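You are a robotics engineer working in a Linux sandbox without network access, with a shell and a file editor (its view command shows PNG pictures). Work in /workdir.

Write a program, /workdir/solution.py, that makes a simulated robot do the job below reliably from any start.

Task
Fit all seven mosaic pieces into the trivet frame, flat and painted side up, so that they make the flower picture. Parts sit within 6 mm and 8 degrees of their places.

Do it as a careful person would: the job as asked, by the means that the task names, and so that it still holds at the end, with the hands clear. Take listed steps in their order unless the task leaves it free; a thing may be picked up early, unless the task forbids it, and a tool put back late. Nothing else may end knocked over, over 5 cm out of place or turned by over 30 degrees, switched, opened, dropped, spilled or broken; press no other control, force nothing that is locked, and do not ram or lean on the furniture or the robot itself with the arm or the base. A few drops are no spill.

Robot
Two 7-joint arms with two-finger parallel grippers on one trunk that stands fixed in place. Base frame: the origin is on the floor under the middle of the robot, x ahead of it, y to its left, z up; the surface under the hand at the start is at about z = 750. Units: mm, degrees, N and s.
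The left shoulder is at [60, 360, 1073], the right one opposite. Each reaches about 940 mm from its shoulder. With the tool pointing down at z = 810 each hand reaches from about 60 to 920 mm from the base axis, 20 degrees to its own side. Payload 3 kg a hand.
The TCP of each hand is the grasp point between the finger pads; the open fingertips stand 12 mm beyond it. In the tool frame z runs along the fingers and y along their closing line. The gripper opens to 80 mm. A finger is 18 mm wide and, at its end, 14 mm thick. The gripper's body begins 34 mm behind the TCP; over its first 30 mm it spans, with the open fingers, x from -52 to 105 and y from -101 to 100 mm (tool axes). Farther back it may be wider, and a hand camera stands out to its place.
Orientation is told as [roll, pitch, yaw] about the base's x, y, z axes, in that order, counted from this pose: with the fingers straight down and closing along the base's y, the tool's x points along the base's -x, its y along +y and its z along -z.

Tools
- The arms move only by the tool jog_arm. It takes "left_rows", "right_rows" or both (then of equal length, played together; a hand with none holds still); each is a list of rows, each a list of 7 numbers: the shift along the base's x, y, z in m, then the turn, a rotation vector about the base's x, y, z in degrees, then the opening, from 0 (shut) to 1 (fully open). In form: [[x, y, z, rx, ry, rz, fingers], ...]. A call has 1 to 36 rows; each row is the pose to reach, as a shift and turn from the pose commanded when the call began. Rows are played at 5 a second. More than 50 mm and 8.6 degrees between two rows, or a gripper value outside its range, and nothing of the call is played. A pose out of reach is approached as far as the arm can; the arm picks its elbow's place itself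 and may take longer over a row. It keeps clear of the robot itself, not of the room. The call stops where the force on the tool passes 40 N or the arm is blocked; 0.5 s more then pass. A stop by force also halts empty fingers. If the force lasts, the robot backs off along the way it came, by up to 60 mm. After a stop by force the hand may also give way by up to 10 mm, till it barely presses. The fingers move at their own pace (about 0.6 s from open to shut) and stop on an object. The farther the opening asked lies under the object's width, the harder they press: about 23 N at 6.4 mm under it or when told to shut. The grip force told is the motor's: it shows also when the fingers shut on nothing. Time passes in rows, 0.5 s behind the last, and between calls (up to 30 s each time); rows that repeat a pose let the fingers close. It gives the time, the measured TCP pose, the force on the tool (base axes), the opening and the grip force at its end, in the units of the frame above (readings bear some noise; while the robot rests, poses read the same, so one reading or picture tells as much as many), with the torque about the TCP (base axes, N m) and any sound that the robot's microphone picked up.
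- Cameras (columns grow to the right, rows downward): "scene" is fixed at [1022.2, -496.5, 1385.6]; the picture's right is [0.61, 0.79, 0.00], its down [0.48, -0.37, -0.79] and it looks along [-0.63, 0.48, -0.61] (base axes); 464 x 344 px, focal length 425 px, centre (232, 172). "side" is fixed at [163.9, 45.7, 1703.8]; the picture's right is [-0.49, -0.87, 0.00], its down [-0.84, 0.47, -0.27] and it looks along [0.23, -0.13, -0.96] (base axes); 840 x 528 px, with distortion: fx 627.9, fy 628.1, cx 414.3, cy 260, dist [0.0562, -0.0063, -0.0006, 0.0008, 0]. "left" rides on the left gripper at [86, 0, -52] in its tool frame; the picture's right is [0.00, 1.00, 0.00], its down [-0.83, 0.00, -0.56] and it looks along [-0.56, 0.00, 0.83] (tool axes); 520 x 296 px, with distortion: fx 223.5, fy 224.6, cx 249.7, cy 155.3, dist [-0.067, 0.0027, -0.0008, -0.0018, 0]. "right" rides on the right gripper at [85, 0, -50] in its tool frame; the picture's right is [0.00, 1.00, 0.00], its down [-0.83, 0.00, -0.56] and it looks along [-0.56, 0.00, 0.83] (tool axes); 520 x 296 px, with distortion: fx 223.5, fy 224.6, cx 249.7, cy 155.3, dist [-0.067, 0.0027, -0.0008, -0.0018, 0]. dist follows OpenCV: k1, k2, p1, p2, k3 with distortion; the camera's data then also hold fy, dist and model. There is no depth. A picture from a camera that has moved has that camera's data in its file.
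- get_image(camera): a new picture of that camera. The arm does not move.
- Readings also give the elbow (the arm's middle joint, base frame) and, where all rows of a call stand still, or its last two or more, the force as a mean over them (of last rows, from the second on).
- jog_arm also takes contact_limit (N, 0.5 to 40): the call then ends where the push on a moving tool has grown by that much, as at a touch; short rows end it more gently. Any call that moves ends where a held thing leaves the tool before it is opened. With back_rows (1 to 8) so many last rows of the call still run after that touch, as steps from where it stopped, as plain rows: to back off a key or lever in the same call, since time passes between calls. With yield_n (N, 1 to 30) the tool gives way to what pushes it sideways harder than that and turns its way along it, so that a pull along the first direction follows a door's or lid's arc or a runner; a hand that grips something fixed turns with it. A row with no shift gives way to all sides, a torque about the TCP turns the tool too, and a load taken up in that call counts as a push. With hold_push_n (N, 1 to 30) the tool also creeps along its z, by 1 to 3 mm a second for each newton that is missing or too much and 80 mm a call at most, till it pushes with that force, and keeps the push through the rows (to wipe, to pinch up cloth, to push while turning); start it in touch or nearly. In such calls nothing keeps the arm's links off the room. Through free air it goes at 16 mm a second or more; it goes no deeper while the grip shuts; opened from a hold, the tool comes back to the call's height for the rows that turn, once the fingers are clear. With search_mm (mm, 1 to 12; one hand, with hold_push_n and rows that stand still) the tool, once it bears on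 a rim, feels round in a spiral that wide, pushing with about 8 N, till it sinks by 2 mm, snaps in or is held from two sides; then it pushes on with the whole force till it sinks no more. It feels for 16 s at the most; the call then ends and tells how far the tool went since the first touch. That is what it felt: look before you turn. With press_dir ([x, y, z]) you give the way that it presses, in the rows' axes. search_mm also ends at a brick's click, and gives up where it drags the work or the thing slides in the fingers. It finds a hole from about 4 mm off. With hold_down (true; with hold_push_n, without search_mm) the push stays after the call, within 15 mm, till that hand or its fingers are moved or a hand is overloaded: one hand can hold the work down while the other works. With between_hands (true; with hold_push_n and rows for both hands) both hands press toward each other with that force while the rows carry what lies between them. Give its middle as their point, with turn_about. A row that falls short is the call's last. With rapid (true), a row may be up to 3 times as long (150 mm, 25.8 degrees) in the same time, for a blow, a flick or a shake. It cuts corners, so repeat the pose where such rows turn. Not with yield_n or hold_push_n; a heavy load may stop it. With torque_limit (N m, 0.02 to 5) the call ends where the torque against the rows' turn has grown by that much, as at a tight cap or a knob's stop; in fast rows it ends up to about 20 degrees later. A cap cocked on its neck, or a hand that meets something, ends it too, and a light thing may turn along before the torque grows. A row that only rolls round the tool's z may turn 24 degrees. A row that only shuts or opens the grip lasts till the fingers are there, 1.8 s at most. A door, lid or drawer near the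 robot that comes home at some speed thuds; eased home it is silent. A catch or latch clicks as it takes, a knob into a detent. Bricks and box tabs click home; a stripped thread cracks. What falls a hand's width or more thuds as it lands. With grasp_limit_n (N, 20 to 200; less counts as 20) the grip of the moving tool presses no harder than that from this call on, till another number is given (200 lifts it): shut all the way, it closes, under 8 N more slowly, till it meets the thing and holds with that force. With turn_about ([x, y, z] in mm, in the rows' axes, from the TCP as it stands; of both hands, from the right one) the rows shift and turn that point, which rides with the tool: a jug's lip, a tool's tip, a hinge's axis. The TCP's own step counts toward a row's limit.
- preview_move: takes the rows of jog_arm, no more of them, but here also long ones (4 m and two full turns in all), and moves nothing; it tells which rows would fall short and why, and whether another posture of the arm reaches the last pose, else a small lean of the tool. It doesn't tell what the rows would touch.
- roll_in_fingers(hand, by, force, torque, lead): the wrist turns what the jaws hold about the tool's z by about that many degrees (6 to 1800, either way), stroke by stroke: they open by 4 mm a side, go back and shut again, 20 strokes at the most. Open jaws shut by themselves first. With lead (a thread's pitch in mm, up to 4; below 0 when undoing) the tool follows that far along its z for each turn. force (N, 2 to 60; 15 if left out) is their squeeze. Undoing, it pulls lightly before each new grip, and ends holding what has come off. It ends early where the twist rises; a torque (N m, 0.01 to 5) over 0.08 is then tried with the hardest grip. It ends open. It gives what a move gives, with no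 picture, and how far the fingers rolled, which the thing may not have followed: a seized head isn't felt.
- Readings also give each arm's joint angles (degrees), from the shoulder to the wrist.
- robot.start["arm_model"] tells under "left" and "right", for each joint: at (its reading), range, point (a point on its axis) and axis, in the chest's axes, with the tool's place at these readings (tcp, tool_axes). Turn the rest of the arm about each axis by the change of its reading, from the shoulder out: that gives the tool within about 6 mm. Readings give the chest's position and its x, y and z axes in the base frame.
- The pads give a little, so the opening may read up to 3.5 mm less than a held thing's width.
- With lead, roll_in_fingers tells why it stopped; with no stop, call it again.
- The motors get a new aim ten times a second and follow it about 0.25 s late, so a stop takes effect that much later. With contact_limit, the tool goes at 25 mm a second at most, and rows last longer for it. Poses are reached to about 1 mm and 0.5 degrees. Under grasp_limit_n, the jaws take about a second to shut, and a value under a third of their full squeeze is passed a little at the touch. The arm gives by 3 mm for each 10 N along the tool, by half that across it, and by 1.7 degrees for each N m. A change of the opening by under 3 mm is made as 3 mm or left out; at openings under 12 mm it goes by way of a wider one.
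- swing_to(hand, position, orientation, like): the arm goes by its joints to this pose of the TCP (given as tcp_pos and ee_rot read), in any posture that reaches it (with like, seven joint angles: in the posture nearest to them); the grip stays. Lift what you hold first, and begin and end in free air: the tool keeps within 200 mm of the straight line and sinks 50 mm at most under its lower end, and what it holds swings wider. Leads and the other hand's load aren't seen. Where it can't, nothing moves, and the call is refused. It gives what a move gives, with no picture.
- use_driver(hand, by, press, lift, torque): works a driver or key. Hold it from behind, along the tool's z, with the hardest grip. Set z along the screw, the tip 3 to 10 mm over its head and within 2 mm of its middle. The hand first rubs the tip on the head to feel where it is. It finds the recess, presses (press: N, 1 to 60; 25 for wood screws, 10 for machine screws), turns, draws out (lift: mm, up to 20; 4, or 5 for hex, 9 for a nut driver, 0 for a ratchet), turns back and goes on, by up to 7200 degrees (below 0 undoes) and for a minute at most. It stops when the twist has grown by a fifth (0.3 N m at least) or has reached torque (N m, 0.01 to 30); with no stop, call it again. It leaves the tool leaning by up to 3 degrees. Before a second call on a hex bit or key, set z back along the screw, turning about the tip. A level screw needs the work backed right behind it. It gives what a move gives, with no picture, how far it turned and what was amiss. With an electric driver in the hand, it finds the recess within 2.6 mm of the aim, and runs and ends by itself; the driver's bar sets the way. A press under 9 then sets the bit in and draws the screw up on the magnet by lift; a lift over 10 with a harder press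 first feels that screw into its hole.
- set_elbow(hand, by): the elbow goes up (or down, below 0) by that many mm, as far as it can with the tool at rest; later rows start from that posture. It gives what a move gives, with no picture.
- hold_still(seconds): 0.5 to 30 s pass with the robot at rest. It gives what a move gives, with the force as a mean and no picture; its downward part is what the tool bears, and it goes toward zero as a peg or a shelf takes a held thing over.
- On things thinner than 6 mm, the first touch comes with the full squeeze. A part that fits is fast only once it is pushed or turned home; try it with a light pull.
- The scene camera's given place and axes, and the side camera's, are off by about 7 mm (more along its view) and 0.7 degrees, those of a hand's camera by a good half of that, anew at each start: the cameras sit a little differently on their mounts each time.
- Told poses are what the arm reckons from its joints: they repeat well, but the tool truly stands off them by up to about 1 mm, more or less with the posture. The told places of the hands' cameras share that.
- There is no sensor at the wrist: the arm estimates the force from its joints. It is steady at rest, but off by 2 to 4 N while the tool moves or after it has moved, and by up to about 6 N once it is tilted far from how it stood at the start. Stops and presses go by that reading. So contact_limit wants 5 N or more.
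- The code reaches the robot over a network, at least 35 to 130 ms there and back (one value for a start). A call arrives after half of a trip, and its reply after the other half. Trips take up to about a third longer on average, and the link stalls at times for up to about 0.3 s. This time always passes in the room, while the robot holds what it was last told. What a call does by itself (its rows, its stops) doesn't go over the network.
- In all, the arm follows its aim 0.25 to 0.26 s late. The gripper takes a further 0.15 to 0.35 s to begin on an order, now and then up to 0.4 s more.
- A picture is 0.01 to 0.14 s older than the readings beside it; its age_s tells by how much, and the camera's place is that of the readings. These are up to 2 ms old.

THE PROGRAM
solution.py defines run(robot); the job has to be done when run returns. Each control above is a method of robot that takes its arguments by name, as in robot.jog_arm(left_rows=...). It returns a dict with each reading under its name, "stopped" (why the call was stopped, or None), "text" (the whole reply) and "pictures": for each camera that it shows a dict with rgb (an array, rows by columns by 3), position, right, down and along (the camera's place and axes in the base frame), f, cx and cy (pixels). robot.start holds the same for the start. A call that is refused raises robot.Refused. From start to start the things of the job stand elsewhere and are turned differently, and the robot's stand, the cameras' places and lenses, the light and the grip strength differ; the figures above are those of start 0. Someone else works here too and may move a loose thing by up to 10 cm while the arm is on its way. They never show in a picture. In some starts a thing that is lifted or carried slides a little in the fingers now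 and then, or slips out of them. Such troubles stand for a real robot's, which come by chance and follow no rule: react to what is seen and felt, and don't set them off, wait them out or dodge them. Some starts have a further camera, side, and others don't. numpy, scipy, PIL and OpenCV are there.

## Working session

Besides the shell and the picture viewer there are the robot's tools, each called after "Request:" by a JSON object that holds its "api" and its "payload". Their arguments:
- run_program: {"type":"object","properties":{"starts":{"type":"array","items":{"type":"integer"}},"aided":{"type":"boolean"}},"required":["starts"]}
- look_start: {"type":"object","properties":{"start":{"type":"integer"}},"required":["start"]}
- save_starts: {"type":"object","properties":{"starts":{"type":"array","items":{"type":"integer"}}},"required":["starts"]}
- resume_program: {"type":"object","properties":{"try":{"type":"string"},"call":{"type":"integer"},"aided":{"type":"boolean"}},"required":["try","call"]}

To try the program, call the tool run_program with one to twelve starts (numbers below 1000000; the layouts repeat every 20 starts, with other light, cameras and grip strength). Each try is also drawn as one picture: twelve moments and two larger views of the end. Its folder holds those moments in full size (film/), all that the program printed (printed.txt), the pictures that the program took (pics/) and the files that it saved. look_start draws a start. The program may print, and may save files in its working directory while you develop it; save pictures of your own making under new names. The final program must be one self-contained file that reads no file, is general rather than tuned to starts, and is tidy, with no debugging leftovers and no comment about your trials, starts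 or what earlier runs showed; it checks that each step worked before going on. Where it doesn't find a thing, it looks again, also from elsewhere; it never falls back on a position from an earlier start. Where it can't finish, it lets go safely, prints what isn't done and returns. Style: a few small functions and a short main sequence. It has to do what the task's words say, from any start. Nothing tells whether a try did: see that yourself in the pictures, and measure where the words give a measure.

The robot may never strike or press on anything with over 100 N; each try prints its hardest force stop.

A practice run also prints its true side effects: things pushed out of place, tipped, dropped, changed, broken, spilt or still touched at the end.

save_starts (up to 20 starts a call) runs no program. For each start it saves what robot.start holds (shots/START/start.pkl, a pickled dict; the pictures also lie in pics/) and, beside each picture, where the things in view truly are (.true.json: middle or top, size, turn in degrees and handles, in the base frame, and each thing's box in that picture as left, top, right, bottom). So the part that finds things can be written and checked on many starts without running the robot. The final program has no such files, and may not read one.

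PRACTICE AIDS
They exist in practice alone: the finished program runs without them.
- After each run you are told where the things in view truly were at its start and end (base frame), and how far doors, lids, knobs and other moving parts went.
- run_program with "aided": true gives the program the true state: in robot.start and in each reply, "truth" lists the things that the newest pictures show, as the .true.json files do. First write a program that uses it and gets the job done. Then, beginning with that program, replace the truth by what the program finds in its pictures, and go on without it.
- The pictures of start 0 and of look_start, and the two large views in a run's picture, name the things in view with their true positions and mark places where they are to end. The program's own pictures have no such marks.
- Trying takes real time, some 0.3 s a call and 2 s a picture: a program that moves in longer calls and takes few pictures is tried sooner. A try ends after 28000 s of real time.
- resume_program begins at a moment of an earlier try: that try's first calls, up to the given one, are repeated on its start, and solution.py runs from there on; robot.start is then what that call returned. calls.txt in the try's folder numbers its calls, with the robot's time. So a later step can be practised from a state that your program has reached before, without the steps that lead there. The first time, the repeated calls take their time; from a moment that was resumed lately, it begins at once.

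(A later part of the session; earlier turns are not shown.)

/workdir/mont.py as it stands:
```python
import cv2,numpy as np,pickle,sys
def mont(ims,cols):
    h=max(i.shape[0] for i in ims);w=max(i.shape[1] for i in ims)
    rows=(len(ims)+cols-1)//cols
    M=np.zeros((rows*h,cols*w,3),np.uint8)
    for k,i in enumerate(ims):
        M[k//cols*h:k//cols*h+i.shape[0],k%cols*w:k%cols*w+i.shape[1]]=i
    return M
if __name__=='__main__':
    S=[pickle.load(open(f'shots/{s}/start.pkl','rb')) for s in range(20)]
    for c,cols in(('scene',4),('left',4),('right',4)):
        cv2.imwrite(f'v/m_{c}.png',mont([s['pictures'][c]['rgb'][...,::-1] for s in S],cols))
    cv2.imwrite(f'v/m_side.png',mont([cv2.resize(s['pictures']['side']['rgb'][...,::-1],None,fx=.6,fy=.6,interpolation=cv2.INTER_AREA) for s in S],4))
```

```bash
cd /workdir && sed -n 330,660p main.py
```

```text
        peaks = np.where((here >= before) & (here > after) & (np.abs(shifts) <= span[:, None]), here, 0)
        best = np.arange(len(pixels)), peaks.argmax(1)
        bend = np.minimum(before + after - 2 * here, -1e-6)
        shift = (shifts + 0.25 * (before - after) / bend)[best]
        return pixels + shift[:, None] * normals, normals, peaks[best] > 9, span

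    def misfit(self, pose, points, pixels, normals):
        return ((self.project(apply(pose, points)) - pixels) * normals).sum(1)

    def fit(self, edges, start, freedom, solids=(), reaches=(3, 3, 2, 1.5, 1, 0.7, 0.5)):
        """Draws a pose onto the edges in the picture; None if too little of the thing is in view."""
        step, prior = np.zeros(6), np.diag(0.3 / np.square(freedom))
        for reach in reaches:
            pose = nudged(start, step)
            shown = self.visible(edges, pose, solids)
            if len(shown.points) < 60 or shown.outline.sum() < 30:
                return None
            pixels, normals, found, span = self.match(shown, pose, reach)
            matches = shown.points[found], pixels[found], normals[found]
            errors = self.misfit(pose, *matches)
            slopes = np.column_stack([self.misfit(nudged(start, step + small), *matches) - errors
                                      for small in 0.01 * np.eye(6)]) / 0.01
            change = np.zeros(6)
            for _ in range(3):
                weighted = slopes.T / (1 + np.square((errors + slopes @ change) / (span[found] / 3)))
                change = -np.linalg.solve(weighted @ slopes + prior, weighted @ errors + prior @ step)
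            step += change
        good = found.copy()
        good[found] = np.abs(errors + slopes @ change) < 0.7
        return Sighting(nudged(start, step), good.mean(), good[shown.outline].mean(),
                        shown.points[good], pixels[good], normals[good])

    def plan_view(self, centre, grain):
        """Directions of the edges round a point, as seen from straight above on a level plane."""
        steps = grain * (np.arange(CELLS) - CELLS // 2)
        points = centre + in_space(np.stack(np.meshgrid(steps, steps), -1).reshape(-1, 2))
        light = self.colours(self.project(points).reshape(CELLS, CELLS, 2)).min(2)
        down, across = np.gradient(cv2.GaussianBlur(light, (0, 0), 0.8))
        slopes = (across + 1j * down) / np.sqrt(across ** 2 + down ** 2 + 60)
        return slopes * self.shows(points).reshape(CELLS, CELLS), points.reshape(CELLS, CELLS, 3)

    def search(self, edges, centre, radius):
        """The few level poses near centre, and at its height, that suit the picture best."""
        grain = np.clip(norm(self.pose[:3, 3] - centre) / 130, 1.2, 2.2)
        view, points = self.plan_view(centre + (0, 0, edges.points[:, 2].mean()), grain)
        spectrum, turns = fft.fft2(view.astype(np.complex64)), range(0, 360, 6)
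        scores = np.array([fft.ifft2(spectrum * fft.fft2(stencil(edges, turn, grain)).conj()).real
                           for turn in turns])
        best = scores.max(0) * (norm((points - centre)[..., :2], axis=2) < radius)
        for _ in range(4):
            cell = np.unravel_index(best.argmax(), best.shape)
            yield pose_at(*points[cell][:2], centre[2], turns[scores[:, cell[0], cell[1]].argmax()])
            best[norm(points - points[cell], axis=2) < 8] = 0


def stencil(edges, turn, grain):
    """A shape's edge directions, dark to light, drawn as Picture.plan_view gives them."""
    turned = joined([(edges, pose_at(yaw=turn))])
    columns, rows = np.round(turned.points[:, :2] / grain).astype(int).T
    drawn = np.zeros((CELLS, CELLS), np.complex64)
    np.add.at(drawn, (rows, columns), turned.normals @ (1, 1j, 0) * edges.colours.sum(1).clip(-1, 1))
    return drawn


def convincing(sighting):
    """Glare can wash the paint out, so the outline alone may be enough."""
    return sighting is not None and (sighting.score > 0.68 or sighting.outline > 0.8)


def merit(sighting):
    return sighting.score + sighting.outline if sighting else 0.0


# ---------------------------------------------------------------------------- the hands

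def hand_hull():
    """Points on the underside of the fingers and the body, and the way each moves as the jaws open."""
    tip = walk(SQUARE * (9, 7) + (0, 7), 3.2)[0]
    finger = np.vstack([in_space(tip, -TIP), in_space(tip * 1.05, 0.0)])
    body = in_space(np.array(list(product(range(-105, 53, 26), range(-100, 101, 25)))), 34.0)
    points = np.vstack([finger, finger * (1, -1, 1), body])
    return points, np.outer(np.repeat([0.5, -0.5, 0], [len(finger), len(finger), len(body)]), (0, 1, 0))


class Hand:
    """An arm with its gripper and its camera."""

    def __init__(self, robot, name, side):
        self.robot, self.name, self.side = robot, name, side
        self.shoulder = np.add(robot.start["chest position"], (60, 360 * side, 0))
        self.reading, self.opening = robot.start, 80.0
        self.height_error, self.mount, self.calibrated = 0.0, np.eye(4), False
        self.load = None            # the pose of what the fingers hold, counted from the TCP
        self.aim = self.pose()

    def pose(self):
        x, y, z = self.reading[self.name + "_tcp_pos"]
        return pose_at(x, y, z - self.height_error, *self.reading[self.name + "_ee_rot"][::-1])

    def width(self):
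        return self.reading[self.name + "_width"]

    def stretch(self, poses):
        """How far the arm has to reach from shoulder to wrist."""
        axis = poses[..., :3, 2]
        wrist = poses[..., :3, 3] + 207 * axis - self.shoulder
        along = (wrist * axis).sum(-1)
        return np.hypot(along, np.sqrt(np.square(wrist).sum(-1) - along ** 2) - 88)

    def twist(self, poses):
        """How far the last joint stands from the middle of its range."""
        bearing = np.arctan2(poses[..., 1, 3] - self.shoulder[1], poses[..., 0, 3] - self.shoulder[0])
        return (yaw_of(poses) - np.degrees(bearing) + 42 * self.side + 180) % 360 - 180

    def effort(self, poses):
        """Grows as the arm nears the end of its range, and is infinite beyond."""
        stretch, twist = self.stretch(poses), np.abs(self.twist(poses))
        within = (stretch < REACH) & (twist < 150) & (poses[..., 1, 3] * self.side > -200)
        return np.where(within, np.maximum(stretch - REACH + 40, 0) / 10 + np.maximum(twist - 110, 0) / 10, np.inf)

    def path(self, target, stride):
        """Poses on the straight way to the target, turning the way round that the wrist allows."""
        turn = yaw_of(target) - yaw_of(self.aim)
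        turn += 360 * np.round((self.twist(target) - self.twist(self.aim) - turn) / 360)
        first, last = (step_between(pose_at(yaw=yaw_of(pose)), pose) for pose in (self.aim, target))
        count = int(max(norm((last - first)[:3]) / stride, (abs(turn) + norm((last - first)[3:])) / 8)) + 1
        shares = [*np.linspace(0, 1, count + 1)[1:], 1]
        return [nudged(pose_at(yaw=yaw_of(self.aim) + share * turn), first + share * (last - first))
                for share in shares]

    def play(self, poses, **limits):
        """Runs through the poses and tells whether the hand got to the last."""
        steps = [step_between(self.aim, pose) for pose in poses]
        rows = [[*map(float, step[:3] / 1000), *map(float, step[3:]), float(self.opening / 80)] for step in steps]
        self.reading = self.robot.jog_arm(**{self.name + "_rows": rows}, **limits)
        error = step_between(poses[-1], self.pose())
        arrived = not self.reading["stopped"] and norm(error) < 3
        self.aim = nudged(poses[-1], 0.25 * error) if arrived else self.pose()
        return arrived

    def move(self, target, stride=40, **limits):
        poses = self.path(target, stride)
        return all(self.play(poses[at:at + 20], **limits) for at in range(0, len(poses), 20))

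    def go(self, target, stride=40):
        if not self.move(target, stride):
            raise Again(f"The {self.name} hand didn't get there: {self.reading['stopped'] or 'it fell short'}.")

    def ease(self, target):
        """Moves slowly till the target or a touch, and tells how far above the target it ended."""
        self.move(target, 3, contact_limit=6)
        return self.pose()[2, 3] - target[2, 3]

    def set_jaws(self, opening):
        self.opening = opening
        self.play([self.aim] * 5)

    def look(self):
        data = self.robot.get_image(camera=self.name)["pictures"][self.name]
        told = np.eye(4)
        told[:3] = np.column_stack([data[key] for key in ("right", "down", "along", "position")])
        fingers = [prism(self.pose(), SQUARE * (x, y) + (0, side * (self.width() / 2 + y - 1)), low, high)
                   for side in (-1, 1) for x, y, low, high in ((10, 9, -13, 8), (12, 15, 8, 45))]
        return Picture(data, shifted(told, z=-self.height_error) @ self.mount, fingers)

    def look_at(self, point, distance, yaw, pitches=(20, 10, 0)):
        """A picture of the point from that distance and side; None if the arm doesn't reach there."""
        back = pose_at(86 - 0.563 * distance, 0, 0.826 * distance - 52)
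        for pitch in pitches:
            pose = pose_at(*point, yaw * self.side, pitch) @ back
            if self.effort(pose) < np.inf:
                self.opening = 80
                self.go(pose)
                return self.look()
        return None

    def park(self):
        rest = pose_at(380, 430 * self.side, 1060)
        if norm(step_between(self.aim, rest)) > 10:
            self.go(rest)


# ---------------------------------------------------------------------------- the bench

class Bench:
    """The two hands, and what is known of the things on the table."""

    def __init__(self, robot):
        self.hands = Hand(robot, "left", 1), Hand(robot, "right", -1)
        self.poses = {}             # of the frame and the loose pieces
        self.laid = {}              # of the pieces that sit in their places, counted from the frame
        self.zone = None            # the stretch of table on which the things lay at first
        self.leeway = 45.0          # how far the frame may still be slid
        self.attempt = None         # the thing being moved, with its plan
        self.doubts = {name: np.zeros((2, len(part.grips.costs))) for name, part in PARTS.items()}

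    def call(self, hand):
        """Clears the other hand out of the way."""
        self.hands[hand is self.hands[0]].park()
        return hand

    def loose(self):
        return [name for name in PIECES if name not in self.laid]

    def things(self, but=None, **changed):
        poses = {**self.poses, **changed}
        if FRAME in poses:
            poses.update({name: poses[FRAME] @ seat for name, seat in self.laid.items()})
        return {name: pose for name, pose in poses.items() if name != but}

    def place(self, name):
        return self.poses[FRAME] @ PIECES[name].home

    def edges(self, name):
        """A thing's edges. Those of the frame take in the pieces laid in it."""
        seats = self.laid if name == FRAME else {}
        return joined([(PARTS[part].edges, seat) for part, seat in {name: np.eye(4), **seats}.items()])

    def sight(self, picture, name, guess, freedom):
        solids = [prism(pose, PIECES[other].outline, -THICK, -1)
                  for other, pose in self.things(name, **{name: guess}).items() if other != FRAME]
        return picture.fit(self.edges(name), guess, freedom, solids)

    def spot(self, picture, name, guess, freedom=FREE):
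        """The best sighting of a thing at or near the guess."""
        seen = self.sight(picture, name, guess, freedom)
        if merit(seen) < 1.7:
            guesses = picture.search(self.edges(name), guess[:3, 3], 30)
            seen = max([seen, *(self.sight(picture, name, pose, freedom) for pose in guesses)], key=merit)
        if merit(seen) < 1.15:
            raise Again(f"The {name} isn't seen where it was expected.")
        return seen

    def set_frame(self, pose):
        """Until a piece is laid, the picture is meant to face the robot."""
        turn = 0 if self.laid else 90 * np.round((-90 - yaw_of(pose)) / 90)
        self.poses[FRAME] = pose @ pose_at(yaw=turn)

    def review(self, picture):
        """Brings the poses of the frame and of the laid pieces in view up to date."""
        self.set_frame(self.spot(picture, FRAME, levelled(self.poses[FRAME], TOP), FLAT).pose)
        for name in self.laid:
            seen = self.sight(picture, name, self.things()[name], SLIDING)
            if convincing(seen) and len(seen.points) > 150:
                self.laid[name] = levelled(inv(self.poses[FRAME]) @ seen.pose, THICK - RECESS)

    def check_seat(self, picture, name, freedom=FREE):
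        """Counts a piece as laid if it lies flat in its place, leaving room for those to come."""
        pose = self.things()[name]
        self.laid.pop(name, None)
        self.poses[name] = self.spot(picture, name, pose, freedom).pose
        seat = inv(self.poses[FRAME]) @ self.poses[name]
        error = np.abs(step_between(PIECES[name].home, seat))
        slack = 1 if len(self.loose()) > 1 else 2
        if norm(error[:2]) < 2 * slack and error[5] < 3 * slack and error[2] < 1.6 and tilt_of(seat) < 2.5:
            self.laid[name] = levelled(seat, THICK - RECESS)
            del self.poses[name]

    def headroom(self, name, pose):
        """For each grip on a thing at that pose, how far the opened hand stays above all else."""
        grips, (points, spread) = PARTS[name].grips, hand_hull()
        points = points + spread * (grips.widths + 2 * PLAY)[:, None, None]
        tools = pose @ grips.poses
        points = points @ tools[:, :3, :3].transpose(0, 2, 1) + tools[:, None, :3, 3]
        room = points[..., 2] - TABLE
        for other, there in self.things(name).items():
            local = apply(inv(there), points)
            beyond = outside(PARTS[other].outline, local)
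            height = local[..., 2] + RECESS * (other == FRAME) * (beyond < INNER - OUTER - 1.5)
            room = np.where(beyond < 1.5, np.minimum(room, height), room)
        return room.min(1)

    def efforts(self, name, pose):
        return np.array([hand.effort(pose @ PARTS[name].grips.poses) for hand in self.hands])

    def taking(self, name):
        """The cost of taking a thing, for each arm and grip."""
        pose = self.poses[name]
        blocked = np.where(self.headroom(name, pose) > 0.3, 0, np.inf)
        return self.efforts(name, pose) + blocked + PARTS[name].grips.costs + self.doubts[name]

    def drops(self, name):
        """For each grip, how far above its place a piece has to be let go."""
        return np.maximum(0.7 - self.headroom(name, self.place(name)), 0)

    def laying(self, name):
        """The cost of laying a piece in its place, for each arm and grip."""
        drops = self.drops(name)
        return self.efforts(name, self.place(name)) + np.where(drops < 7.5, 4 * drops, np.inf)

    def free_spots(self, name, kept_clear=()):
        """Poses on the table at which a piece has room for fingers all round."""
        grid = np.mgrid[tuple(slice(low, high, 20) for low, high in zip(self.zone.min(0), self.zone.max(0)))]
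        taken = [*kept_clear, *(footprint(other, pose) for other, pose in self.things(name).items())]
        for yaw in range(0, 360, 30):
            rims = grid.reshape(2, -1).T[:, None] + walk(footprint(name, pose_at(yaw=yaw)), 6)[0]
            free = outside(self.zone, rims).max(1) < 3
            for polygon in taken:
                free &= outside(polygon, rims).min(1) > 22
            yield from (pose_at(x, y, TOP, yaw) for x, y in grid.reshape(2, -1).T[free])


def cheapest(costs, target=None):
    arm, grip = np.unravel_index(costs.argmin(), costs.shape)
    return Plan(costs[arm, grip], arm, grip, target)


def plan_aside(bench, name, onward, kept_clear=()):
    """The best way to move a piece to a free spot, given the costs of each grip from there on."""
    taking, plans = bench.taking(name), [Plan(np.inf, 0, 0, None)]
    for spot in bench.free_spots(name, kept_clear):
        efforts = bench.efforts(name, spot)
        way = norm(spot[:3, 3] - bench.poses[name][:3, 3]) + norm(spot[:3, 3] - bench.poses[FRAME][:3, 3])
        plans.append(cheapest(taking + efforts + (efforts + onward).min() + way / 100 + 12, spot))
    return min(plans, key=lambda plan: plan.cost)


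def plan_piece(bench, name):
    """Straight into its place if one hand can do that well, else by way of a spot on the table."""
    laying = bench.laying(name)
    onward = laying + PARTS[name].grips.costs + bench.doubts[name]
    direct = cheapest(bench.taking(name) + laying)
    if direct.cost < onward.min() + 12:
        return direct
    return min(direct, plan_aside(bench, name, onward), key=lambda plan: plan.cost)


def in_the_way(bench, region, room, but=None):
    """The loose pieces within that room of a region, nearest first."""
    gaps = {name: gap(region, footprint(name, pose)) for name, pose in bench.poses.items()
            if name not in (FRAME, but)}
```

```bash
cd /workdir && sed -n 660,981p main.py
```

```text
            if name not in (FRAME, but)}
    return [name for name in sorted(gaps, key=gaps.get) if gaps[name] < room]


def hull(polygons):
    points = np.vstack(polygons)
    return points[ConvexHull(points).vertices]


def plan_frame(bench):
    """A pose close by at which all places in the frame are in reach, and the table swept on the way."""
    frame, options = bench.poses[FRAME], []
    for distance, angle in product(np.linspace(0, bench.leeway, 5), range(105, 256, 15)):
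        pose = shifted(frame, *polar(distance, angle))
        tools = np.array([shifted(pose @ PIECES[name].home, z=TIP - DEEP) for name in bench.loose()])
        stretch = np.minimum(*(hand.stretch(tools) for hand in bench.hands)).max()
        swept = hull([footprint(FRAME, frame), footprint(FRAME, pose)])
        bother = (distance > 0) * (3 + distance / 10 + 8 * len(in_the_way(bench, swept, 8)))
        options.append((max(stretch - REACH + 4, 0) + bother, pose, swept))
    return min(options, key=lambda option: option[0])[1:]


# ---------------------------------------------------------------------------- finding the things

def sightings(bench, hand, turn, level=0.0):
    """All that looks like the frame or a loose piece in one round of pictures, with its name."""
    for x, y, yaw in OUTLOOKS[turn % len(OUTLOOKS)]:
        point = np.array([x, y * hand.side, TOP])
        picture = bench.call(hand).look_at(point, 290, yaw)
        for name in [FRAME, *bench.loose()] if picture else []:
            for guess in picture.search(bench.edges(name), point + (0, 0, level * (name != FRAME)), 240):
                seen = bench.sight(picture, name, guess, FLAT if name == FRAME else FREE)
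                if convincing(seen):
                    yield name, settled(seen, picture)


def settled(seen, picture):
    """From afar heights are vague: what seems to lie about flat on the table is taken to do so."""
    here, eye = seen.pose[:3, 3], picture.pose[:3, 3]
    if abs(here[2] - TOP) > 5 or tilt_of(seen.pose) > 8:
        return seen
    return seen._replace(pose=pose_at(*eye + (here - eye) * (eye[2] - TOP) / (eye[2] - here[2]), yaw_of(seen.pose)))


def survey(bench):
    """Looks over the table till all things are found, and gives each spot to the likeliest."""
    found, before = [], bench.poses.get(FRAME)
    for turn in range(2 * len(OUTLOOKS)):
        bench.poses = {}
        for hand in bench.hands:
            found += sightings(bench, hand, turn, THICK * (turn % 2))
        for name, seen in sorted(found, key=lambda pair: (pair[0] != FRAME, -merit(pair[1]))):
            others = [pose[:3, 3] for pose in bench.things(FRAME).values()]
            if name not in bench.poses and all(norm(seen.pose[:3, 3] - other) > 22 for other in others):
                bench.poses[name] = seen.pose
        if FRAME not in bench.poses and turn >= len(OUTLOOKS) - 1:
            bench.laid = {}
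        missing = [name for name in [FRAME, *bench.loose()] if name not in bench.poses]
        if not missing:
            break
    if FRAME in missing or set(bench.loose()[:1]) & set(missing):
        raise Stuck("Not found: " + ", ".join(missing) + ".")
    bench.set_frame(bench.poses[FRAME])
    if before is not None and norm((bench.poses[FRAME] - before)[:2, 3]) > 20:
        bench.leeway = 45.0
    if bench.zone is None:
        bench.zone = hull([footprint(name, pose) for name, pose in bench.poses.items()])


def sample_piece(bench, hand):
    """A piece that this hand sees clearly and reaches with ease."""
    for turn in range(len(OUTLOOKS)):
        found = [(merit(seen) - hand.effort(pose_at(*seen.pose[:3, 3])) / 10, name, seen.pose)
                 for name, seen in sightings(bench, hand, turn) if name != FRAME]
        worth, name, pose = max(found, key=lambda option: option[0], default=(0, None, None))
        if worth > 1.4:
            return name, levelled(pose, TOP)
    raise Stuck(f"The {hand.name} hand finds no piece within its reach.")


def calibrate(bench, hand):
    """Feels the height of a piece, then finds from all round it how the camera truly sits."""
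    name, pose = sample_piece(bench, hand)
    touch = pose_at(*pose[:2, 3], TOP + TIP)
    hand.opening = 0
    hand.go(shifted(touch, z=40))
    if hand.ease(shifted(touch, z=-8)) < 3:
        raise Again(f"The {name} wasn't felt where it was seen.")
    height_error = hand.pose()[2, 3] - touch[2, 3]
    hand.go(shifted(touch, z=40))
    shots = []
    for distance, yaw in ((230, -20), (140, 30), (140, -40), (140, -110)):
        if picture := hand.look_at(pose[:3, 3], distance, yaw):
            shots.append((picture, picture.pose, bench.spot(picture, name, pose)))

    def misfits(values):
        lying = nudged(pose, np.r_[values[6:8], height_error, 0, 0, values[8]])
        errors = [values[:6] / (10, 10, 20, 1, 1, 1)]
        for picture, told, seen in shots:
            picture.pose = told @ nudged(np.eye(4), values[:6])
            errors.append(picture.misfit(lying, seen.points, seen.pixels, seen.normals))
        return np.concatenate(errors)

    result = least_squares(misfits, np.zeros(9))
    if len(shots) < 3 or result.fun.std() > 0.7:
        raise Again(f"The {hand.name} camera's pictures of the {name} don't agree.")
    hand.height_error, hand.mount = height_error, nudged(np.eye(4), result.x[:6])
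    hand.aim, hand.calibrated = shifted(hand.aim, z=-height_error), True


# ---------------------------------------------------------------------------- moving the things

def grasp(bench, name, plan):
    """Looks at the thing from close by, then shuts the fingers on it. Returns the hand."""
    hand, grips = bench.call(bench.hands[plan.arm]), PARTS[name].grips
    grip, width = grips.poses[plan.grip], grips.widths[plan.grip]
    bench.attempt = name, plan
    hand.opening = width + 2 * PLAY
    hand.go(shifted(bench.poses[name] @ grip, z=40))
    bench.poses[name] = bench.spot(hand.look(), name, bench.poses[name], FLAT if name == FRAME else FREE).pose
    if bench.taking(name)[plan.arm, plan.grip] == np.inf:
        raise Again(f"The {name} can't be taken as planned.")
    tool = bench.poses[name] @ grip
    hand.go(shifted(tool, z=12), 15)
    if hand.ease(tool) > 1.2:
        raise Again(f"The fingers met something beside the {name}.")
    hand.set_jaws(0)
    if not width - 5 < hand.width() < width + 1.5:
        raise Again(f"The fingers didn't get a proper hold of the {name}.")
    hand.load = inv(hand.pose()) @ bench.poses[name]
    return hand


def carry(bench, hand, name, target):
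    """Takes the held piece, just clear of everything, to above the target."""
    height = max(TOP + THICK - RECESS, *(pose[2, 3] + 50 * np.sin(np.radians(tilt_of(pose)))
                                         for pose in bench.things(name).values())) + THICK + 8
    hand.go(shifted(hand.aim, z=max(height - bench.poses[name][2, 3], 0)), 12)
    hand.go(levelled(target, height) @ inv(hand.load), 25)


def check_load(bench, hand, name):
    """Sees how the piece sits in the fingers by now, and returns the picture."""
    picture = hand.look()
    bench.poses[name] = bench.spot(picture, name, hand.pose() @ hand.load).pose
    hand.load = inv(hand.pose()) @ bench.poses[name]
    return picture


def release(hand):
    hand.set_jaws(min(hand.width() + 2 * PLAY + 1, 80))
    hand.load = None
    hand.go(shifted(hand.aim, z=45), 15)


def set_down(bench, hand, name, spot):
    carry(bench, hand, name, spot)
    check_load(bench, hand, name)
    if hand.ease(shifted(spot, z=-1) @ inv(hand.load)) > 4:
        raise Again(f"The {name} came down on something.")
    release(hand)
    bench.poses[name] = bench.spot(hand.look(), name, spot).pose


def entry(bench, name):
    """The pose near its place at which a piece keeps farthest from the walls and its neighbours."""
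    def room(pose):
        outline = footprint(name, pose)
        gaps = [gap(outline, footprint(other, seat)) for other, seat in bench.laid.items()]
        return min(2.2, INNER - np.abs(outline).max(), *gaps) - 0.1 * norm(step_between(home, pose))
    home, steps = PIECES[name].home, np.arange(-1.5, 1.6, 0.25)
    options = (nudged(home, np.array([x, y, 0, 0, 0, yaw])) for x, y, yaw in product(steps, steps, (-1, 0, 1)))
    return bench.poses[FRAME] @ max(options, key=room)


def lay(bench, hand, name, drop):
    """Lowers the held piece into its place, eases it toward the walls and lets go."""
    for _ in range(3):
        carry(bench, hand, name, bench.place(name))
        bench.review(check_load(bench, hand, name))
        way_in, unheld = entry(bench, name), inv(hand.load)
        hand.go(shifted(way_in, z=THICK + 3) @ unheld, 5)
        if hand.ease(shifted(way_in, z=drop or 1.5) @ unheld) < 1.5:
            break
        bench.poses[name] = hand.pose() @ hand.load
    else:
        raise Again(f"The {name} doesn't go in.")
    if not drop:
        snug = bench.poses[FRAME] @ shifted(PIECES[name].home, *0.01 * PIECES[name].home[:2, 3])
        hand.ease(shifted(snug, z=1.5) @ unheld)
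        hand.ease(shifted(snug, z=-0.7) @ unheld)
    release(hand)
    bench.poses[name] = bench.place(name)
    picture = hand.look()
    bench.review(picture)
    bench.check_seat(picture, name)


def pictures_of(bench, point, distance, pitches):
    """Pictures of a point from side after side, for as long as they are wanted."""
    hands = sorted(bench.hands, key=lambda hand: norm(hand.shoulder - point))
    for hand, yaw in product(hands, (0, -60, 50)):
        if picture := bench.call(hand).look_at(point, distance, yaw, pitches):
            yield picture


def lies_right(bench, name):
    """Whether a piece that lies about in its place proves to be seated, seen aslant."""
    if norm((bench.poses[name] - bench.place(name))[:2, 3]) < 8:
        for picture in islice(pictures_of(bench, bench.poses[name][:3, 3], 140, (0,)), 2):
            bench.review(picture)
            bench.check_seat(picture, name)
            if name in bench.laid:
                return True
    return False


def check_mosaic(bench):
    """A last look at the whole picture."""
    for picture in islice(pictures_of(bench, bench.poses[FRAME][:3, 3], 175, (20, 10, 0)), 1):
        bench.review(picture)
        for name in PIECES:
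            bench.check_seat(picture, name, FLAT)


def move_aside(bench, name, kept_clear):
    plan = plan_aside(bench, name, 0, [kept_clear])
    if plan.cost == np.inf:
        raise Stuck(f"The {name} is in the way and can't be moved.")
    set_down(bench, grasp(bench, name, plan), name, plan.target)


def draw_frame_near(bench):
    """Slides the frame a little closer, should some place in it be out of reach."""
    target, swept = plan_frame(bench)
    if np.allclose(target, bench.poses[FRAME]):
        return
    for name in in_the_way(bench, swept, 8):
        move_aside(bench, name, swept)
    plan = cheapest(bench.taking(FRAME) + bench.efforts(FRAME, target))
    if plan.cost < np.inf:
        hand = grasp(bench, FRAME, plan)
        hand.go(shifted(hand.aim, *(target - bench.poses[FRAME])[:2, 3]), 5)
        release(hand)
        bench.leeway = max(bench.leeway - norm((target - bench.poses[FRAME])[:2, 3]), 0)
        bench.poses[FRAME] = target
        bench.review(next(pictures_of(bench, target[:3, 3], 175, (20, 10, 0))))


def advance(bench, name):
    """Brings a piece into its place, or one move nearer to it."""
    if name not in bench.poses:
        raise Again(f"The {name} has yet to be found.")
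    if lies_right(bench, name):
        return
    place = footprint(name, bench.place(name))
    plan, strays = plan_piece(bench, name), in_the_way(bench, place, 4, name)
    if plan.cost == np.inf:
        strays += in_the_way(bench, footprint(name, bench.poses[name]), 22, name)
        strays += in_the_way(bench, place, 22, name)
    if strays:
        move_aside(bench, strays[0], footprint(name, bench.poses[name]))
    elif plan.cost == np.inf:
        raise Stuck(f"Neither hand can bring the {name} to its place.")
    elif plan.target is not None:
        set_down(bench, grasp(bench, name, plan), name, plan.target)
    else:
        lay(bench, grasp(bench, name, plan), name, bench.drops(name)[plan.grip])


def let_go(bench):
    """Sets down what a hand still holds, and lifts both clear."""
    for hand in bench.hands:
        if hand.aim[2, 3] < TOP + 70:
            hand.set_jaws(hand.opening)
            if hand.load is not None and hand.width() > 5:
                hand.ease(shifted(hand.aim, z=TOP - 2 - (hand.aim @ hand.load)[2, 3]))
            hand.set_jaws(min(hand.width() + 2 * PLAY + 1, 80))
            hand.move(shifted(hand.aim, z=60), 15)
        hand.load = None


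def doubt(bench):
    """Makes grips like the one that has just failed a little dearer."""
    if bench.attempt:
        (name, plan), bench.attempt = bench.attempt, None
        turns = PARTS[name].grips.poses[:, :3, :3]
        bench.doubts[name][plan.arm] += 5 * np.isclose(turns, turns[plan.grip]).all((1, 2))


def assemble(bench):
    for hand in bench.hands:
        if not hand.calibrated:
            calibrate(bench, hand)
    survey(bench)
    draw_frame_near(bench)
    for _ in range(4 * len(PIECES)):
        if bench.loose():
            advance(bench, bench.loose()[0])
    if not bench.loose():
        check_mosaic(bench)
    if bench.loose():
        raise Again("Some pieces don't sit right yet.")


def run(robot):
    bench = Bench(robot)
    for _ in range(12):
        try:
            assemble(bench)
            break
        except Again as trouble:
            print(trouble)
            doubt(bench)
        except (Stuck, robot.Refused) as trouble:
            print(trouble)
            break
        finally:
            let_go(bench)
    for hand in bench.hands:
        hand.park()
    print("Not laid: " + ", ".join(bench.loose()) + "." if bench.loose() else "The mosaic is complete.")
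```

```bash
cd /workdir && for r in runs/010_*; do echo == $r; grep -v "    pic\|LAID\|ease\|entry\|width" $r/printed.txt | cut -c1-170 | head -40; done
```

```text
== runs/010_start1
    [7] stop: stopped in row 17 (left hand): the force on the tool changed by as much as was asked; the commanded pose now l [ 0.2  0.2  7.3  0.1  0.1 -0. ] [1.0, -1.1, 1
CALIB left -0.7 [1.93, 3.82, 0.51, -0.26, 0.58, -0.32]
    [23] stop: stopped in row 16 (right hand): the force on the tool changed by as much as was asked; the commanded pose now  [ 0.6  0.2  7.2 -0.2  0.1  0.2] [0.9, -1.7, 
CALIB right -0.8 [-0.42, -0.97, -1.68, 0.11, 0.14, -0.15]
[42] SURVEY 
    trivet frame (728.0,4.7,762.0 yaw -63.6 tilt 0.0) 
    two dots (573.2,134.1,762.0 yaw 98.5 tilt 0.0) 
    three dots (583.8,299.8,762.0 yaw 0.3 tilt 0.0) 
    stem (613.3,-190.0,762.0 yaw 140.7 tilt 0.0) 
    top petals (780.0,278.8,762.0 yaw -24.8 tilt 0.0) 
    side petals (593.6,207.6,762.0 yaw -75.3 tilt 0.0) 
    leaves (678.5,-305.9,762.0 yaw 84.8 tilt 0.0) 
    flower centre (586.7,-300.9,762.0 yaw -23.5 tilt 0.0) []
[42] t=97.1 GRASP two dots left cost 3.4 w 63.3 grip (-2.6,2.2,6.5 yaw -130.0 tilt 0.0) to place
[59] t=128.6 GRASP three dots left cost 2.0 w 60.2 grip (3.6,-3.6,6.5 yaw 44.9 tilt 0.0) to place
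[75] t=155.7 GRASP side petals left cost 19.4 w 44.1 grip (-4.9,0.0,6.5 yaw -90.0 tilt 0.0) to (643.5,108.2,762.0 yaw 90.0 tilt 0.0)
    [85] stop: stopped in row 11 (left hand): the force on the tool changed by as much as was asked; the commanded pose now l [ 0.1 -0.1  1.1 -0.2 -0.3  0.3] [0.9, 0.3, 2
[88] t=179.7 GRASP side petals right cost 4.0 w 44.1 grip (-4.9,0.0,6.5 yaw 90.0 tilt 0.0) to place
[106] t=211.5 GRASP leaves right cost 2.1 w 43.9 grip (4.6,0.0,6.5 yaw 90.0 tilt 0.0) to place
[121] t=238.4 GRASP top petals left cost 7.9 w 41.8 grip (0.0,-3.1,6.5 yaw 0.0 tilt 0.0) to place
[137] t=266.3 GRASP stem right cost 9.0 w 43.0 grip (0.5,1.4,6.5 yaw 161.3 tilt 0.0) to place
[154] t=297.5 GRASP flower centre right cost 28.3 w 54.6 grip (0.1,-2.2,8.0 yaw 118.3 tilt 0.0) to place
The mosaic is complete.
real 467 cpu 59 pictures 41
== runs/010_start15
    [7] stop: stopped in row 17 (left hand): the force on the tool changed by as much as was asked; the commanded pose now l [-0.2  0.1  8.1 -0.1 -0.1  0.1] [0.2, 0.7, -0
CALIB left 0.1 [-2.29, -2.31, -2.37, -0.3, 0.24, -0.13]
    [23] stop: stopped in row 17 (right hand): the force on the tool changed by as much as was asked; the commanded pose now  [0.6 0.  7.9 0.1 0.  0. ] [-0.1, -0.3, 0.4] 
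CALIB right -0.1 [-0.88, 2.21, 2.47, 0.08, -0.0, -0.45]
[42] SURVEY 
    trivet frame (794.3,75.1,762.0 yaw -89.6 tilt 0.0) 
    two dots (700.0,-64.4,762.0 yaw 58.3 tilt 0.0) 
    three dots (646.8,213.8,762.0 yaw -78.1 tilt 0.0) 
    side petals (758.9,237.0,762.0 yaw 171.5 tilt 0.0) 
    leaves (824.8,-66.7,762.0 yaw -119.4 tilt 0.0) 
    top petals (656.4,120.7,762.0 yaw -130.1 tilt 0.0) 
    flower centre (712.7,-173.2,762.0 yaw -170.1 tilt 0.0) 
    stem (772.7,-295.9,762.0 yaw -38.3 tilt 0.0) []
[42] t=98.4 GRASP top petals right cost 18.9 w 57.3 grip (-5.6,3.4,6.5 yaw -121.7 tilt 0.0) to (776.4,-128.7,762.0 yaw 90.0 tilt 0.0)
    [51] stop: stopped in row 11 (right hand): the force on the tool changed by as much as was asked; the commanded pose now  [-0.8  0.1  1.4 -0.1  0.1 -0. ] [-1.1, -0.2,
[54] t=124.7 GRASP trivet frame left cost 0.0 w 12.5 grip (-0.0,-72.8,9.3 yaw -0.0 tilt 0.0) to place
[65] t=147.2 GRASP two dots left cost 8.4 w 55.9 grip (0.0,0.4,6.5 yaw -6.1 tilt 0.0) to place
[80] t=170.5 GRASP three dots left cost 0.4 w 60.2 grip (3.6,-3.6,6.5 yaw 44.9 tilt 0.0) to place
[95] t=191.3 GRASP side petals left cost 3.8 w 44.1 grip (-4.9,0.0,6.5 yaw 90.0 tilt 0.0) to place
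[114] t=218.4 GRASP side petals left cost 6.7 w 44.1 grip (-4.9,0.0,6.5 yaw 90.0 tilt 0.0) to place
[129] t=238.1 GRASP leaves right cost 29.9 w 43.9 grip (4.6,0.0,8.4 yaw 90.0 tilt 15.0) to place
[145] t=266.8 GRASP top petals right cost 24.5 w 57.3 grip (-7.7,0.0,6.5 yaw -121.7 tilt 0.0) to (696.4,-48.7,762.0 yaw -120.0 tilt 0.0)
    [154] stop: stopped in row 12 (right hand): the force on the tool changed by as much as was asked; the commanded pose now  [-0.4  1.   2.2 -0.2  0.1  0.3] [0.1, 0.1, 
[157] t=288.8 GRASP top petals left cost 7.8 w 41.8 grip (0.0,-3.1,6.5 yaw 0.0 tilt 0.0) to place
[173] t=315.9 GRASP stem right cost 12.1 w 43.0 grip (0.5,1.4,6.5 yaw 161.3 tilt 0.0) to place
[189] t=346.4 GRASP flower centre right cost 45.7 w 54.6 grip (0.1,-2.2,6.5 yaw 118.3 tilt 0.0) to (696.4,-48.7,762.0 yaw -120.0 tilt 0.0)
    [198] stop: stopped in row 12 (right hand): the force on the tool changed by as much as was asked; the commanded pose now  [-0.   0.   2.   0.1  0.3 -0.1] [-1.7, 0.0,
[201] t=367.9 GRASP flower centre left cost 28.1 w 54.6 grip (0.1,-2.2,8.0 yaw -61.7 tilt 0.0) to place
The mosaic is complete.
real 567 cpu 61 pictures 54
== runs/010_start7
    [7] stop: stopped in row 17 (left hand): the force on the tool changed by as much as was asked; the commanded pose now l [ 0.1 -0.4  7.8 -0.1 -0.1  0.1] [0.7, -0.6, 2
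CALIB left -0.2 [-2.72, -1.09, -8.46, 0.22, 0.22, 0.05]
    [23] stop: stopped in row 17 (right hand): the force on the tool changed by as much as was asked; the commanded pose now  [-0.2  0.3  7.6  0.   0.  -0.2] [0.0, -0.3, 
CALIB right -0.4 [0.27, 3.28, 0.31, -0.03, 0.24, 0.57]
[42] SURVEY 
    trivet frame (779.6,42.9,762.0 yaw -96.9 tilt 0.0) 
    two dots (760.2,-123.2,762.0 yaw -157.3 tilt 0.0) 
    three dots (702.3,267.3,762.0 yaw -98.1 tilt 0.0) 
    side petals (822.0,200.6,762.0 yaw -129.5 tilt 0.0) 
    leaves (725.7,-212.8,762.0 yaw -42.4 tilt 0.0) 
    top petals (814.7,303.6,762.0 yaw -31.8 tilt 0.0) 
    flower centre (641.1,40.6,762.0 yaw -172.4 tilt 0.0) 
    stem (833.9,-243.7,762.0 yaw -26.8 tilt 0.0) []
[42] t=97.8 GRASP flower centre left cost 17.6 w 54.6 grip (0.1,-2.2,6.5 yaw 118.3 tilt 0.0) to (667.6,-72.8,762.0 yaw 180.0 tilt 0.0)
[55] t=124.9 GRASP trivet frame left cost 0.0 w 12.5 grip (-0.0,-72.8,9.3 yaw -0.0 tilt 0.0) to place
[65] t=142.1 GRASP two dots right cost 43.1 w 63.3 grip (-2.6,2.2,6.5 yaw -130.0 tilt 0.0) to (747.6,-112.8,762.0 yaw -90.0 tilt 0.0)
[78] t=166.8 GRASP two dots left cost 27.7 w 63.3 grip (-2.6,2.2,8.4 yaw 50.0 tilt 15.0) to place
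[94] t=195.6 GRASP three dots left cost 0.4 w 60.2 grip (3.6,-3.6,6.5 yaw 44.9 tilt 0.0) to place
[109] t=217.3 GRASP side petals left cost 6.2 w 44.1 grip (-4.9,0.0,6.5 yaw 90.0 tilt 0.0) to place
    [121] stop: stopped in row 2 (left hand): the force on the tool changed by as much as was asked; the commanded pose now li [-0.  -0.2  0.9 -0.2 -0.1 -0.2] [-0.7, 0.3,
[124] t=238.9 GRASP leaves right cost 25.7 w 43.9 grip (4.6,0.0,8.4 yaw 90.0 tilt 15.0) to place
[140] t=268.7 GRASP top petals left cost 8.0 w 41.8 grip (0.0,-3.1,6.5 yaw 0.0 tilt 0.0) to place
[156] t=298.4 GRASP stem right cost 13.6 w 43.0 grip (0.5,1.4,6.5 yaw 161.3 tilt 0.0) to place
[172] t=329.1 GRASP flower centre left cost 28.1 w 54.6 grip (0.1,-2.2,8.0 yaw 118.3 tilt 0.0) to place
The mosaic is complete.
real 494 cpu 57 pictures 46
== runs/010_start9
    [7] stop: stopped in row 16 (left hand): the force on the tool changed by as much as was asked; the commanded pose now l [ 0.   0.3  7.1 -0.2 -0.   0.2] [-1.2, 0.7, 0
CALIB left -0.9 [2.28, 0.37, 4.28, -0.39, 0.84, -0.57]
    [23] stop: stopped in row 17 (right hand): the force on the tool changed by as much as was asked; the commanded pose now  [ 0.3  0.3  8.3 -0.1  0.  -0.2] [-1.1, -0.1,
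CALIB right 0.3 [-0.7, 5.78, -1.16, -0.19, -0.12, 0.05]
[42] SURVEY 
    trivet frame (818.2,-84.1,762.0 yaw -74.1 tilt 0.0) 
    two dots (663.5,-214.8,762.0 yaw 0.2 tilt 0.0) 
    top petals (680.7,189.5,766.4 yaw -6.4 tilt 10.1) 
    three dots (691.7,81.6,762.0 yaw 171.2 tilt 0.0) 
    leaves (653.7,-95.2,762.0 yaw -140.8 tilt 0.0) 
    side petals (613.9,96.1,762.0 yaw 168.5 tilt 0.0) 
    stem (779.8,-303.6,762.0 yaw 89.0 tilt 0.0) 
    flower centre (668.8,-341.9,762.0 yaw 113.3 tilt 0.0) []
[42] t=96.6 GRASP trivet frame right cost 0.0 w 12.5 grip (-0.0,-72.8,9.3 yaw 180.0 tilt 0.0) to place
[52] t=119.9 GRASP two dots right cost 11.5 w 50.4 grip (2.3,-10.0,6.5 yaw 90.0 tilt 0.0) to place
    [64] stop: stopped in row 2 (right hand): the force on the tool changed by as much as was asked; the commanded pose now l [ 0.1  0.4  0.4 -0.1  0.2 -0.1] [0.5, -2.0, 
[67] t=142.0 GRASP three dots right cost 2.2 w 60.2 grip (3.6,-3.6,6.5 yaw -135.1 tilt 0.0) to place
[82] t=163.9 GRASP side petals right cost 6.6 w 44.1 grip (-4.9,0.0,6.5 yaw -90.0 tilt 0.0) to place
[97] t=188.7 GRASP leaves right cost 1.1 w 43.9 grip (4.6,0.0,6.5 yaw 90.0 tilt 0.0) to place
[113] t=215.5 GRASP top petals right cost 53.4 w 57.3 grip (-5.6,3.4,9.9 yaw 58.3 tilt 15.0) to place
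[126] t=236.7 GRASP stem right cost 12.6 w 41.4 grip (6.0,4.4,6.5 yaw -180.0 tilt 0.0) to place
[142] t=263.8 GRASP flower centre right cost 28.8 w 57.6 grip (-0.9,0.9,8.0 yaw -134.6 tilt 0.0) to place
The mosaic is complete.
real 438 cpu 59 pictures 40
```

```bash
cd /workdir && awk '/\[95\] t=/,/\[129\] t=/' runs/010_start15/printed.txt | cut -c1-200; echo; awk '/\[113\] t=/,/\[126\] t=/' runs/010_start9/printed.txt | cut -c1-200; ls runs/010_start15 runs/010_start15/film; cat lg.py
```

```text
[95] t=191.3 GRASP side petals left cost 3.8 w 44.1 grip (-4.9,0.0,6.5 yaw 90.0 tilt 0.0) to place
    pic27 side petals   0.91/0.96 n321 [-0.8 -0.5  0.5 -0.   0.4  0.6] (758.1,236.6,762.5 yaw 172.1 tilt 0.4)
    [99] ease [-0.2 -0.1 -0.4 -0.2  0.2 -0. ] F [-1.1, 2.0, 0.3] w 52.6
    width 43.2 25.3 yaw -98
    pic28 side petals   0.92/0.77 n302 [-0.  -0.3 -0.5  0.7 -0.2  0.5] (777.3,38.7,790.6 yaw -89.3 tilt 0.7)
    pic28 trivet frame  0.97/0.94 n720 [-0.2  0.3  0.   0.3 -0.4 -0. ] (751.1,87.3,762.0 yaw -89.7 tilt 0.5)
    entry [-0.5 -0.5  0.   0.   0.   0. ]
    [105] ease [ 0.5 -0.2 -0.1 -0.1  0.2  0.1] F [-0.9, 0.1, -0.9] w 43.2
    [106] ease [-0.1 -0.5 -0.5 -0.1  0.2  0.1] F [-0.3, 0.7, -1.0] w 43.2
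    [107] ease [ 0.3 -0.5  0.9 -0.1  0.1  0.1] F [-0.3, 0.4, -0.1] w 43.2
    pic29 trivet frame  0.99/0.97 n756 [ 0.1 -0.   0.1  0.2 -0.4 -0. ] (751.2,87.3,762.1 yaw -89.7 tilt 0.4)
    pic29 side petals   0.97/0.92 n341 [-0.1  3.   0.4 -0.5  0.4 -0.8] (777.2,42.1,770.4 yaw -90.5 tilt 0.2)
    LAID two d[0.6 0.5 0.3] three[ 0.3 -0.3 -0.2]
    pic30 trivet frame  1.00/0.99 n657 [ 0.   0.3 -0.   0.2 -0.3 -0. ] (751.2,87.6,762.0 yaw -89.7 tilt 0.4)
    pic30 side petals   0.97/0.91 n340 [ 0.1  0.3 -0.1  0.2  0.1 -0.1] (777.3,42.3,770.2 yaw -90.6 tilt 0.1)
    LAID two d[0.7 0.4 0.5] three[ 0.3 -0.3 -0.2]
    pic31 trivet frame  1.00/1.00 n663 [ 0.1 -0.3 -0.1 -0.  -0.1  0. ] (751.3,87.3,761.9 yaw -89.7 tilt 0.2)
    pic31 side petals   0.98/0.96 n346 [ 0.2 -0.3 -0.3 -0.3 -0.3  0.1] (777.5,42.1,769.9 yaw -90.5 tilt 0.3)
    LAID two d[0.6 0.4 0.4] three[ 0.3 -0.3 -0.2]
[114] t=218.4 GRASP side petals left cost 6.7 w 44.1 grip (-4.9,0.0,6.5 yaw 90.0 tilt 0.0) to place
    pic32 side petals   0.98/0.94 n344 [-0.4 -0.   0.3  0.1  0.2 -0. ] (777.0,42.1,770.2 yaw -90.6 tilt 0.2)
    [118] ease [ 0.3  0.1  0.4 -0.1 -0.2 -0.1] F [0.2, -0.7, 0.0] w 51.8
    width 43.2 26.0 yaw -1
    pic33 side petals   0.93/0.80 n305 [ 0.6  0.1 -0.3  0.4 -0.4  0.1] (777.8,39.1,790.2 yaw -89.4 tilt 0.8)
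    pic33 trivet frame  0.98/0.95 n725 [-0.   0.1  0.   0.3 -0.3 -0. ] (751.3,87.4,762.0 yaw -89.7 tilt 0.4)
    entry [-0.5 -0.5 -0.  -0.  -0.  -0. ]
    [124] ease [-0.3  0.2 -0.2 -0.1 -0.   0.3] F [-0.9, 0.1, -0.1] w 43.2
    [125] ease [-0.6 -0.1 -0.3 -0.1 -0.  -0.2] F [-0.2, 0.4, -0.2] w 43.2
    [126] ease [ 0.6 -0.2  0.5 -0.2 -0.  -0.2] F [-0.4, 0.4, 1.9] w 43.2
    pic34 trivet frame  0.99/0.97 n756 [-0.1  0.1 -0.2  0.2 -0.3  0. ] (751.2,87.5,761.8 yaw -89.7 tilt 0.4)
    pic34 side petals   0.97/0.93 n343 [-0.4 -0.5  0.  -0.3  0.2 -0.2] (777.0,38.6,769.9 yaw -90.0 tilt 0.1)
    LAID two d[0.6 0.4 0.4] three[ 0.3 -0.3 -0.1] side [ 0.6 -0.2 -0.3]
[129] t=238.1 GRASP leaves right cost 29.9 w 43.9 grip (4.6,0.0,8.4 yaw 90.0 tilt 15.0) to place

[113] t=215.5 GRASP top petals right cost 53.4 w 57.3 grip (-5.6,3.4,9.9 yaw 58.3 tilt 15.0) to place
    pic30 top petals    0.87/0.98 n267 [-0.9  0.5 -3.5 -6.5 -7.9  0.2] (679.7,190.1,762.9 yaw -6.2 tilt 0.1)
    [117] ease [ 0.1 -0.   0.1 -0.1 -0.1 -0.1] F [-1.0, -1.9, 0.8] w 64.9
    width 56.1 29.5 yaw 52
    pic31 top petals    0.95/0.87 n275 [ 0.6 -0.2 -0.7 -0.  -0.1 -0.3] (824.0,-92.7,790.4 yaw -74.6 tilt 0.3)
    pic31 trivet frame  0.96/0.91 n779 [-0.6  0.2  0.4 -0.2  0.  -0.2] (774.6,-96.2,762.4 yaw -74.7 tilt 0.2)
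    entry [-0.5 -0.8  0.   0.   0.  -0. ]
    [123] ease [ 0.5  0.1  0.   0.3 -0.2  0.1] F [0.5, 0.1, -0.9] w 56.1
    pic32 trivet frame  0.99/0.98 n987 [-0.1 -0.2  0.3 -0.2 -0.1  0. ] (774.5,-96.4,762.3 yaw -74.7 tilt 0.2)
    pic32 top petals    0.95/0.88 n291 [-1.4  0.2  0.3  0.2  0.1  0.3] (821.4,-91.7,770.7 yaw -74.4 tilt 0.1)
    LAID two d[-0.5 -0.   0.1] three[ 1.  -0.2  0.6] side [-0.1  0.6 -0.2] leave[-0.1 -0.9  0.6] top p[-0.7 -1.1  0.3]
[126] t=236.7 GRASP stem right cost 12.6 w 41.4 grip (6.0,4.4,6.5 yaw -180.0 tilt 0.0) to place
runs/010_start15:
calls.txt
film
film.png
log.pkl
pics
printed.txt
solution.py

runs/010_start15/film:
00_0s.png
01_24s.png
02_50s.png
03_73s.png
04_107s.png
05_129s.png
06_162s.png
07_190s.png
08_237s.png
09_278s.png
10_346s.png
11_407s.png
import sys,pickle,glob,cv2,numpy as np,types
import main as M,draw
from mont import mont
np.set_printoptions(suppress=True,precision=2,linewidth=200)
def load(run):
    L=pickle.load(open(f'runs/{run}/log.pkl','rb'))
    for d in L:
        d['pic']=M.Picture(d['pic']['lens'],d['pic']['pose'],d['pic']['fingers'])
        for s in d['spots']: s['seen']=s['seen'] and M.Sighting(*s['seen'])
    return L
def bench(s):
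    b=M.Bench.__new__(M.Bench);b.poses=dict(s['poses']);b.laid=dict(s['laid']);return b
def solids(b,name,guess):
    return [M.prism(p,M.PIECES[o].outline,-M.THICK,-1) for o,p in b.things(name,**{name:guess}).items() if o!=M.FRAME]
def show(d,which=None,k=2):
    items=[]
    for i,s in enumerate(d['spots']):
        if which is not None and i not in which: continue
        b=bench(s);seen=s['seen'] or b.sight(d['pic'],s['name'],s['guess'],M.FREE)
        if seen is None: print('none',s['name']);continue
        if not s['seen']: print('unconv',s['name'],seen.score,seen.outline,M.step_between(s['guess'],seen.pose))
        items.append((b.edges(s['name']),seen,solids(b,s['name'],seen.pose)))
    return draw.overlay(d['pic'],items,M,k)
if __name__=='__main__':
    L=load(sys.argv[1]);ims=[]
    for a in sys.argv[2:]:
        k,*w=map(int,a.split(':'));ims+=[cv2.resize(L[k]['pic'].lens['rgb'][...,::-1],None,fx=2,fy=2,interpolation=cv2.INTER_CUBIC),show(L[k],w or None)]
    cv2.imwrite('v/a.png',mont(ims,2))
```

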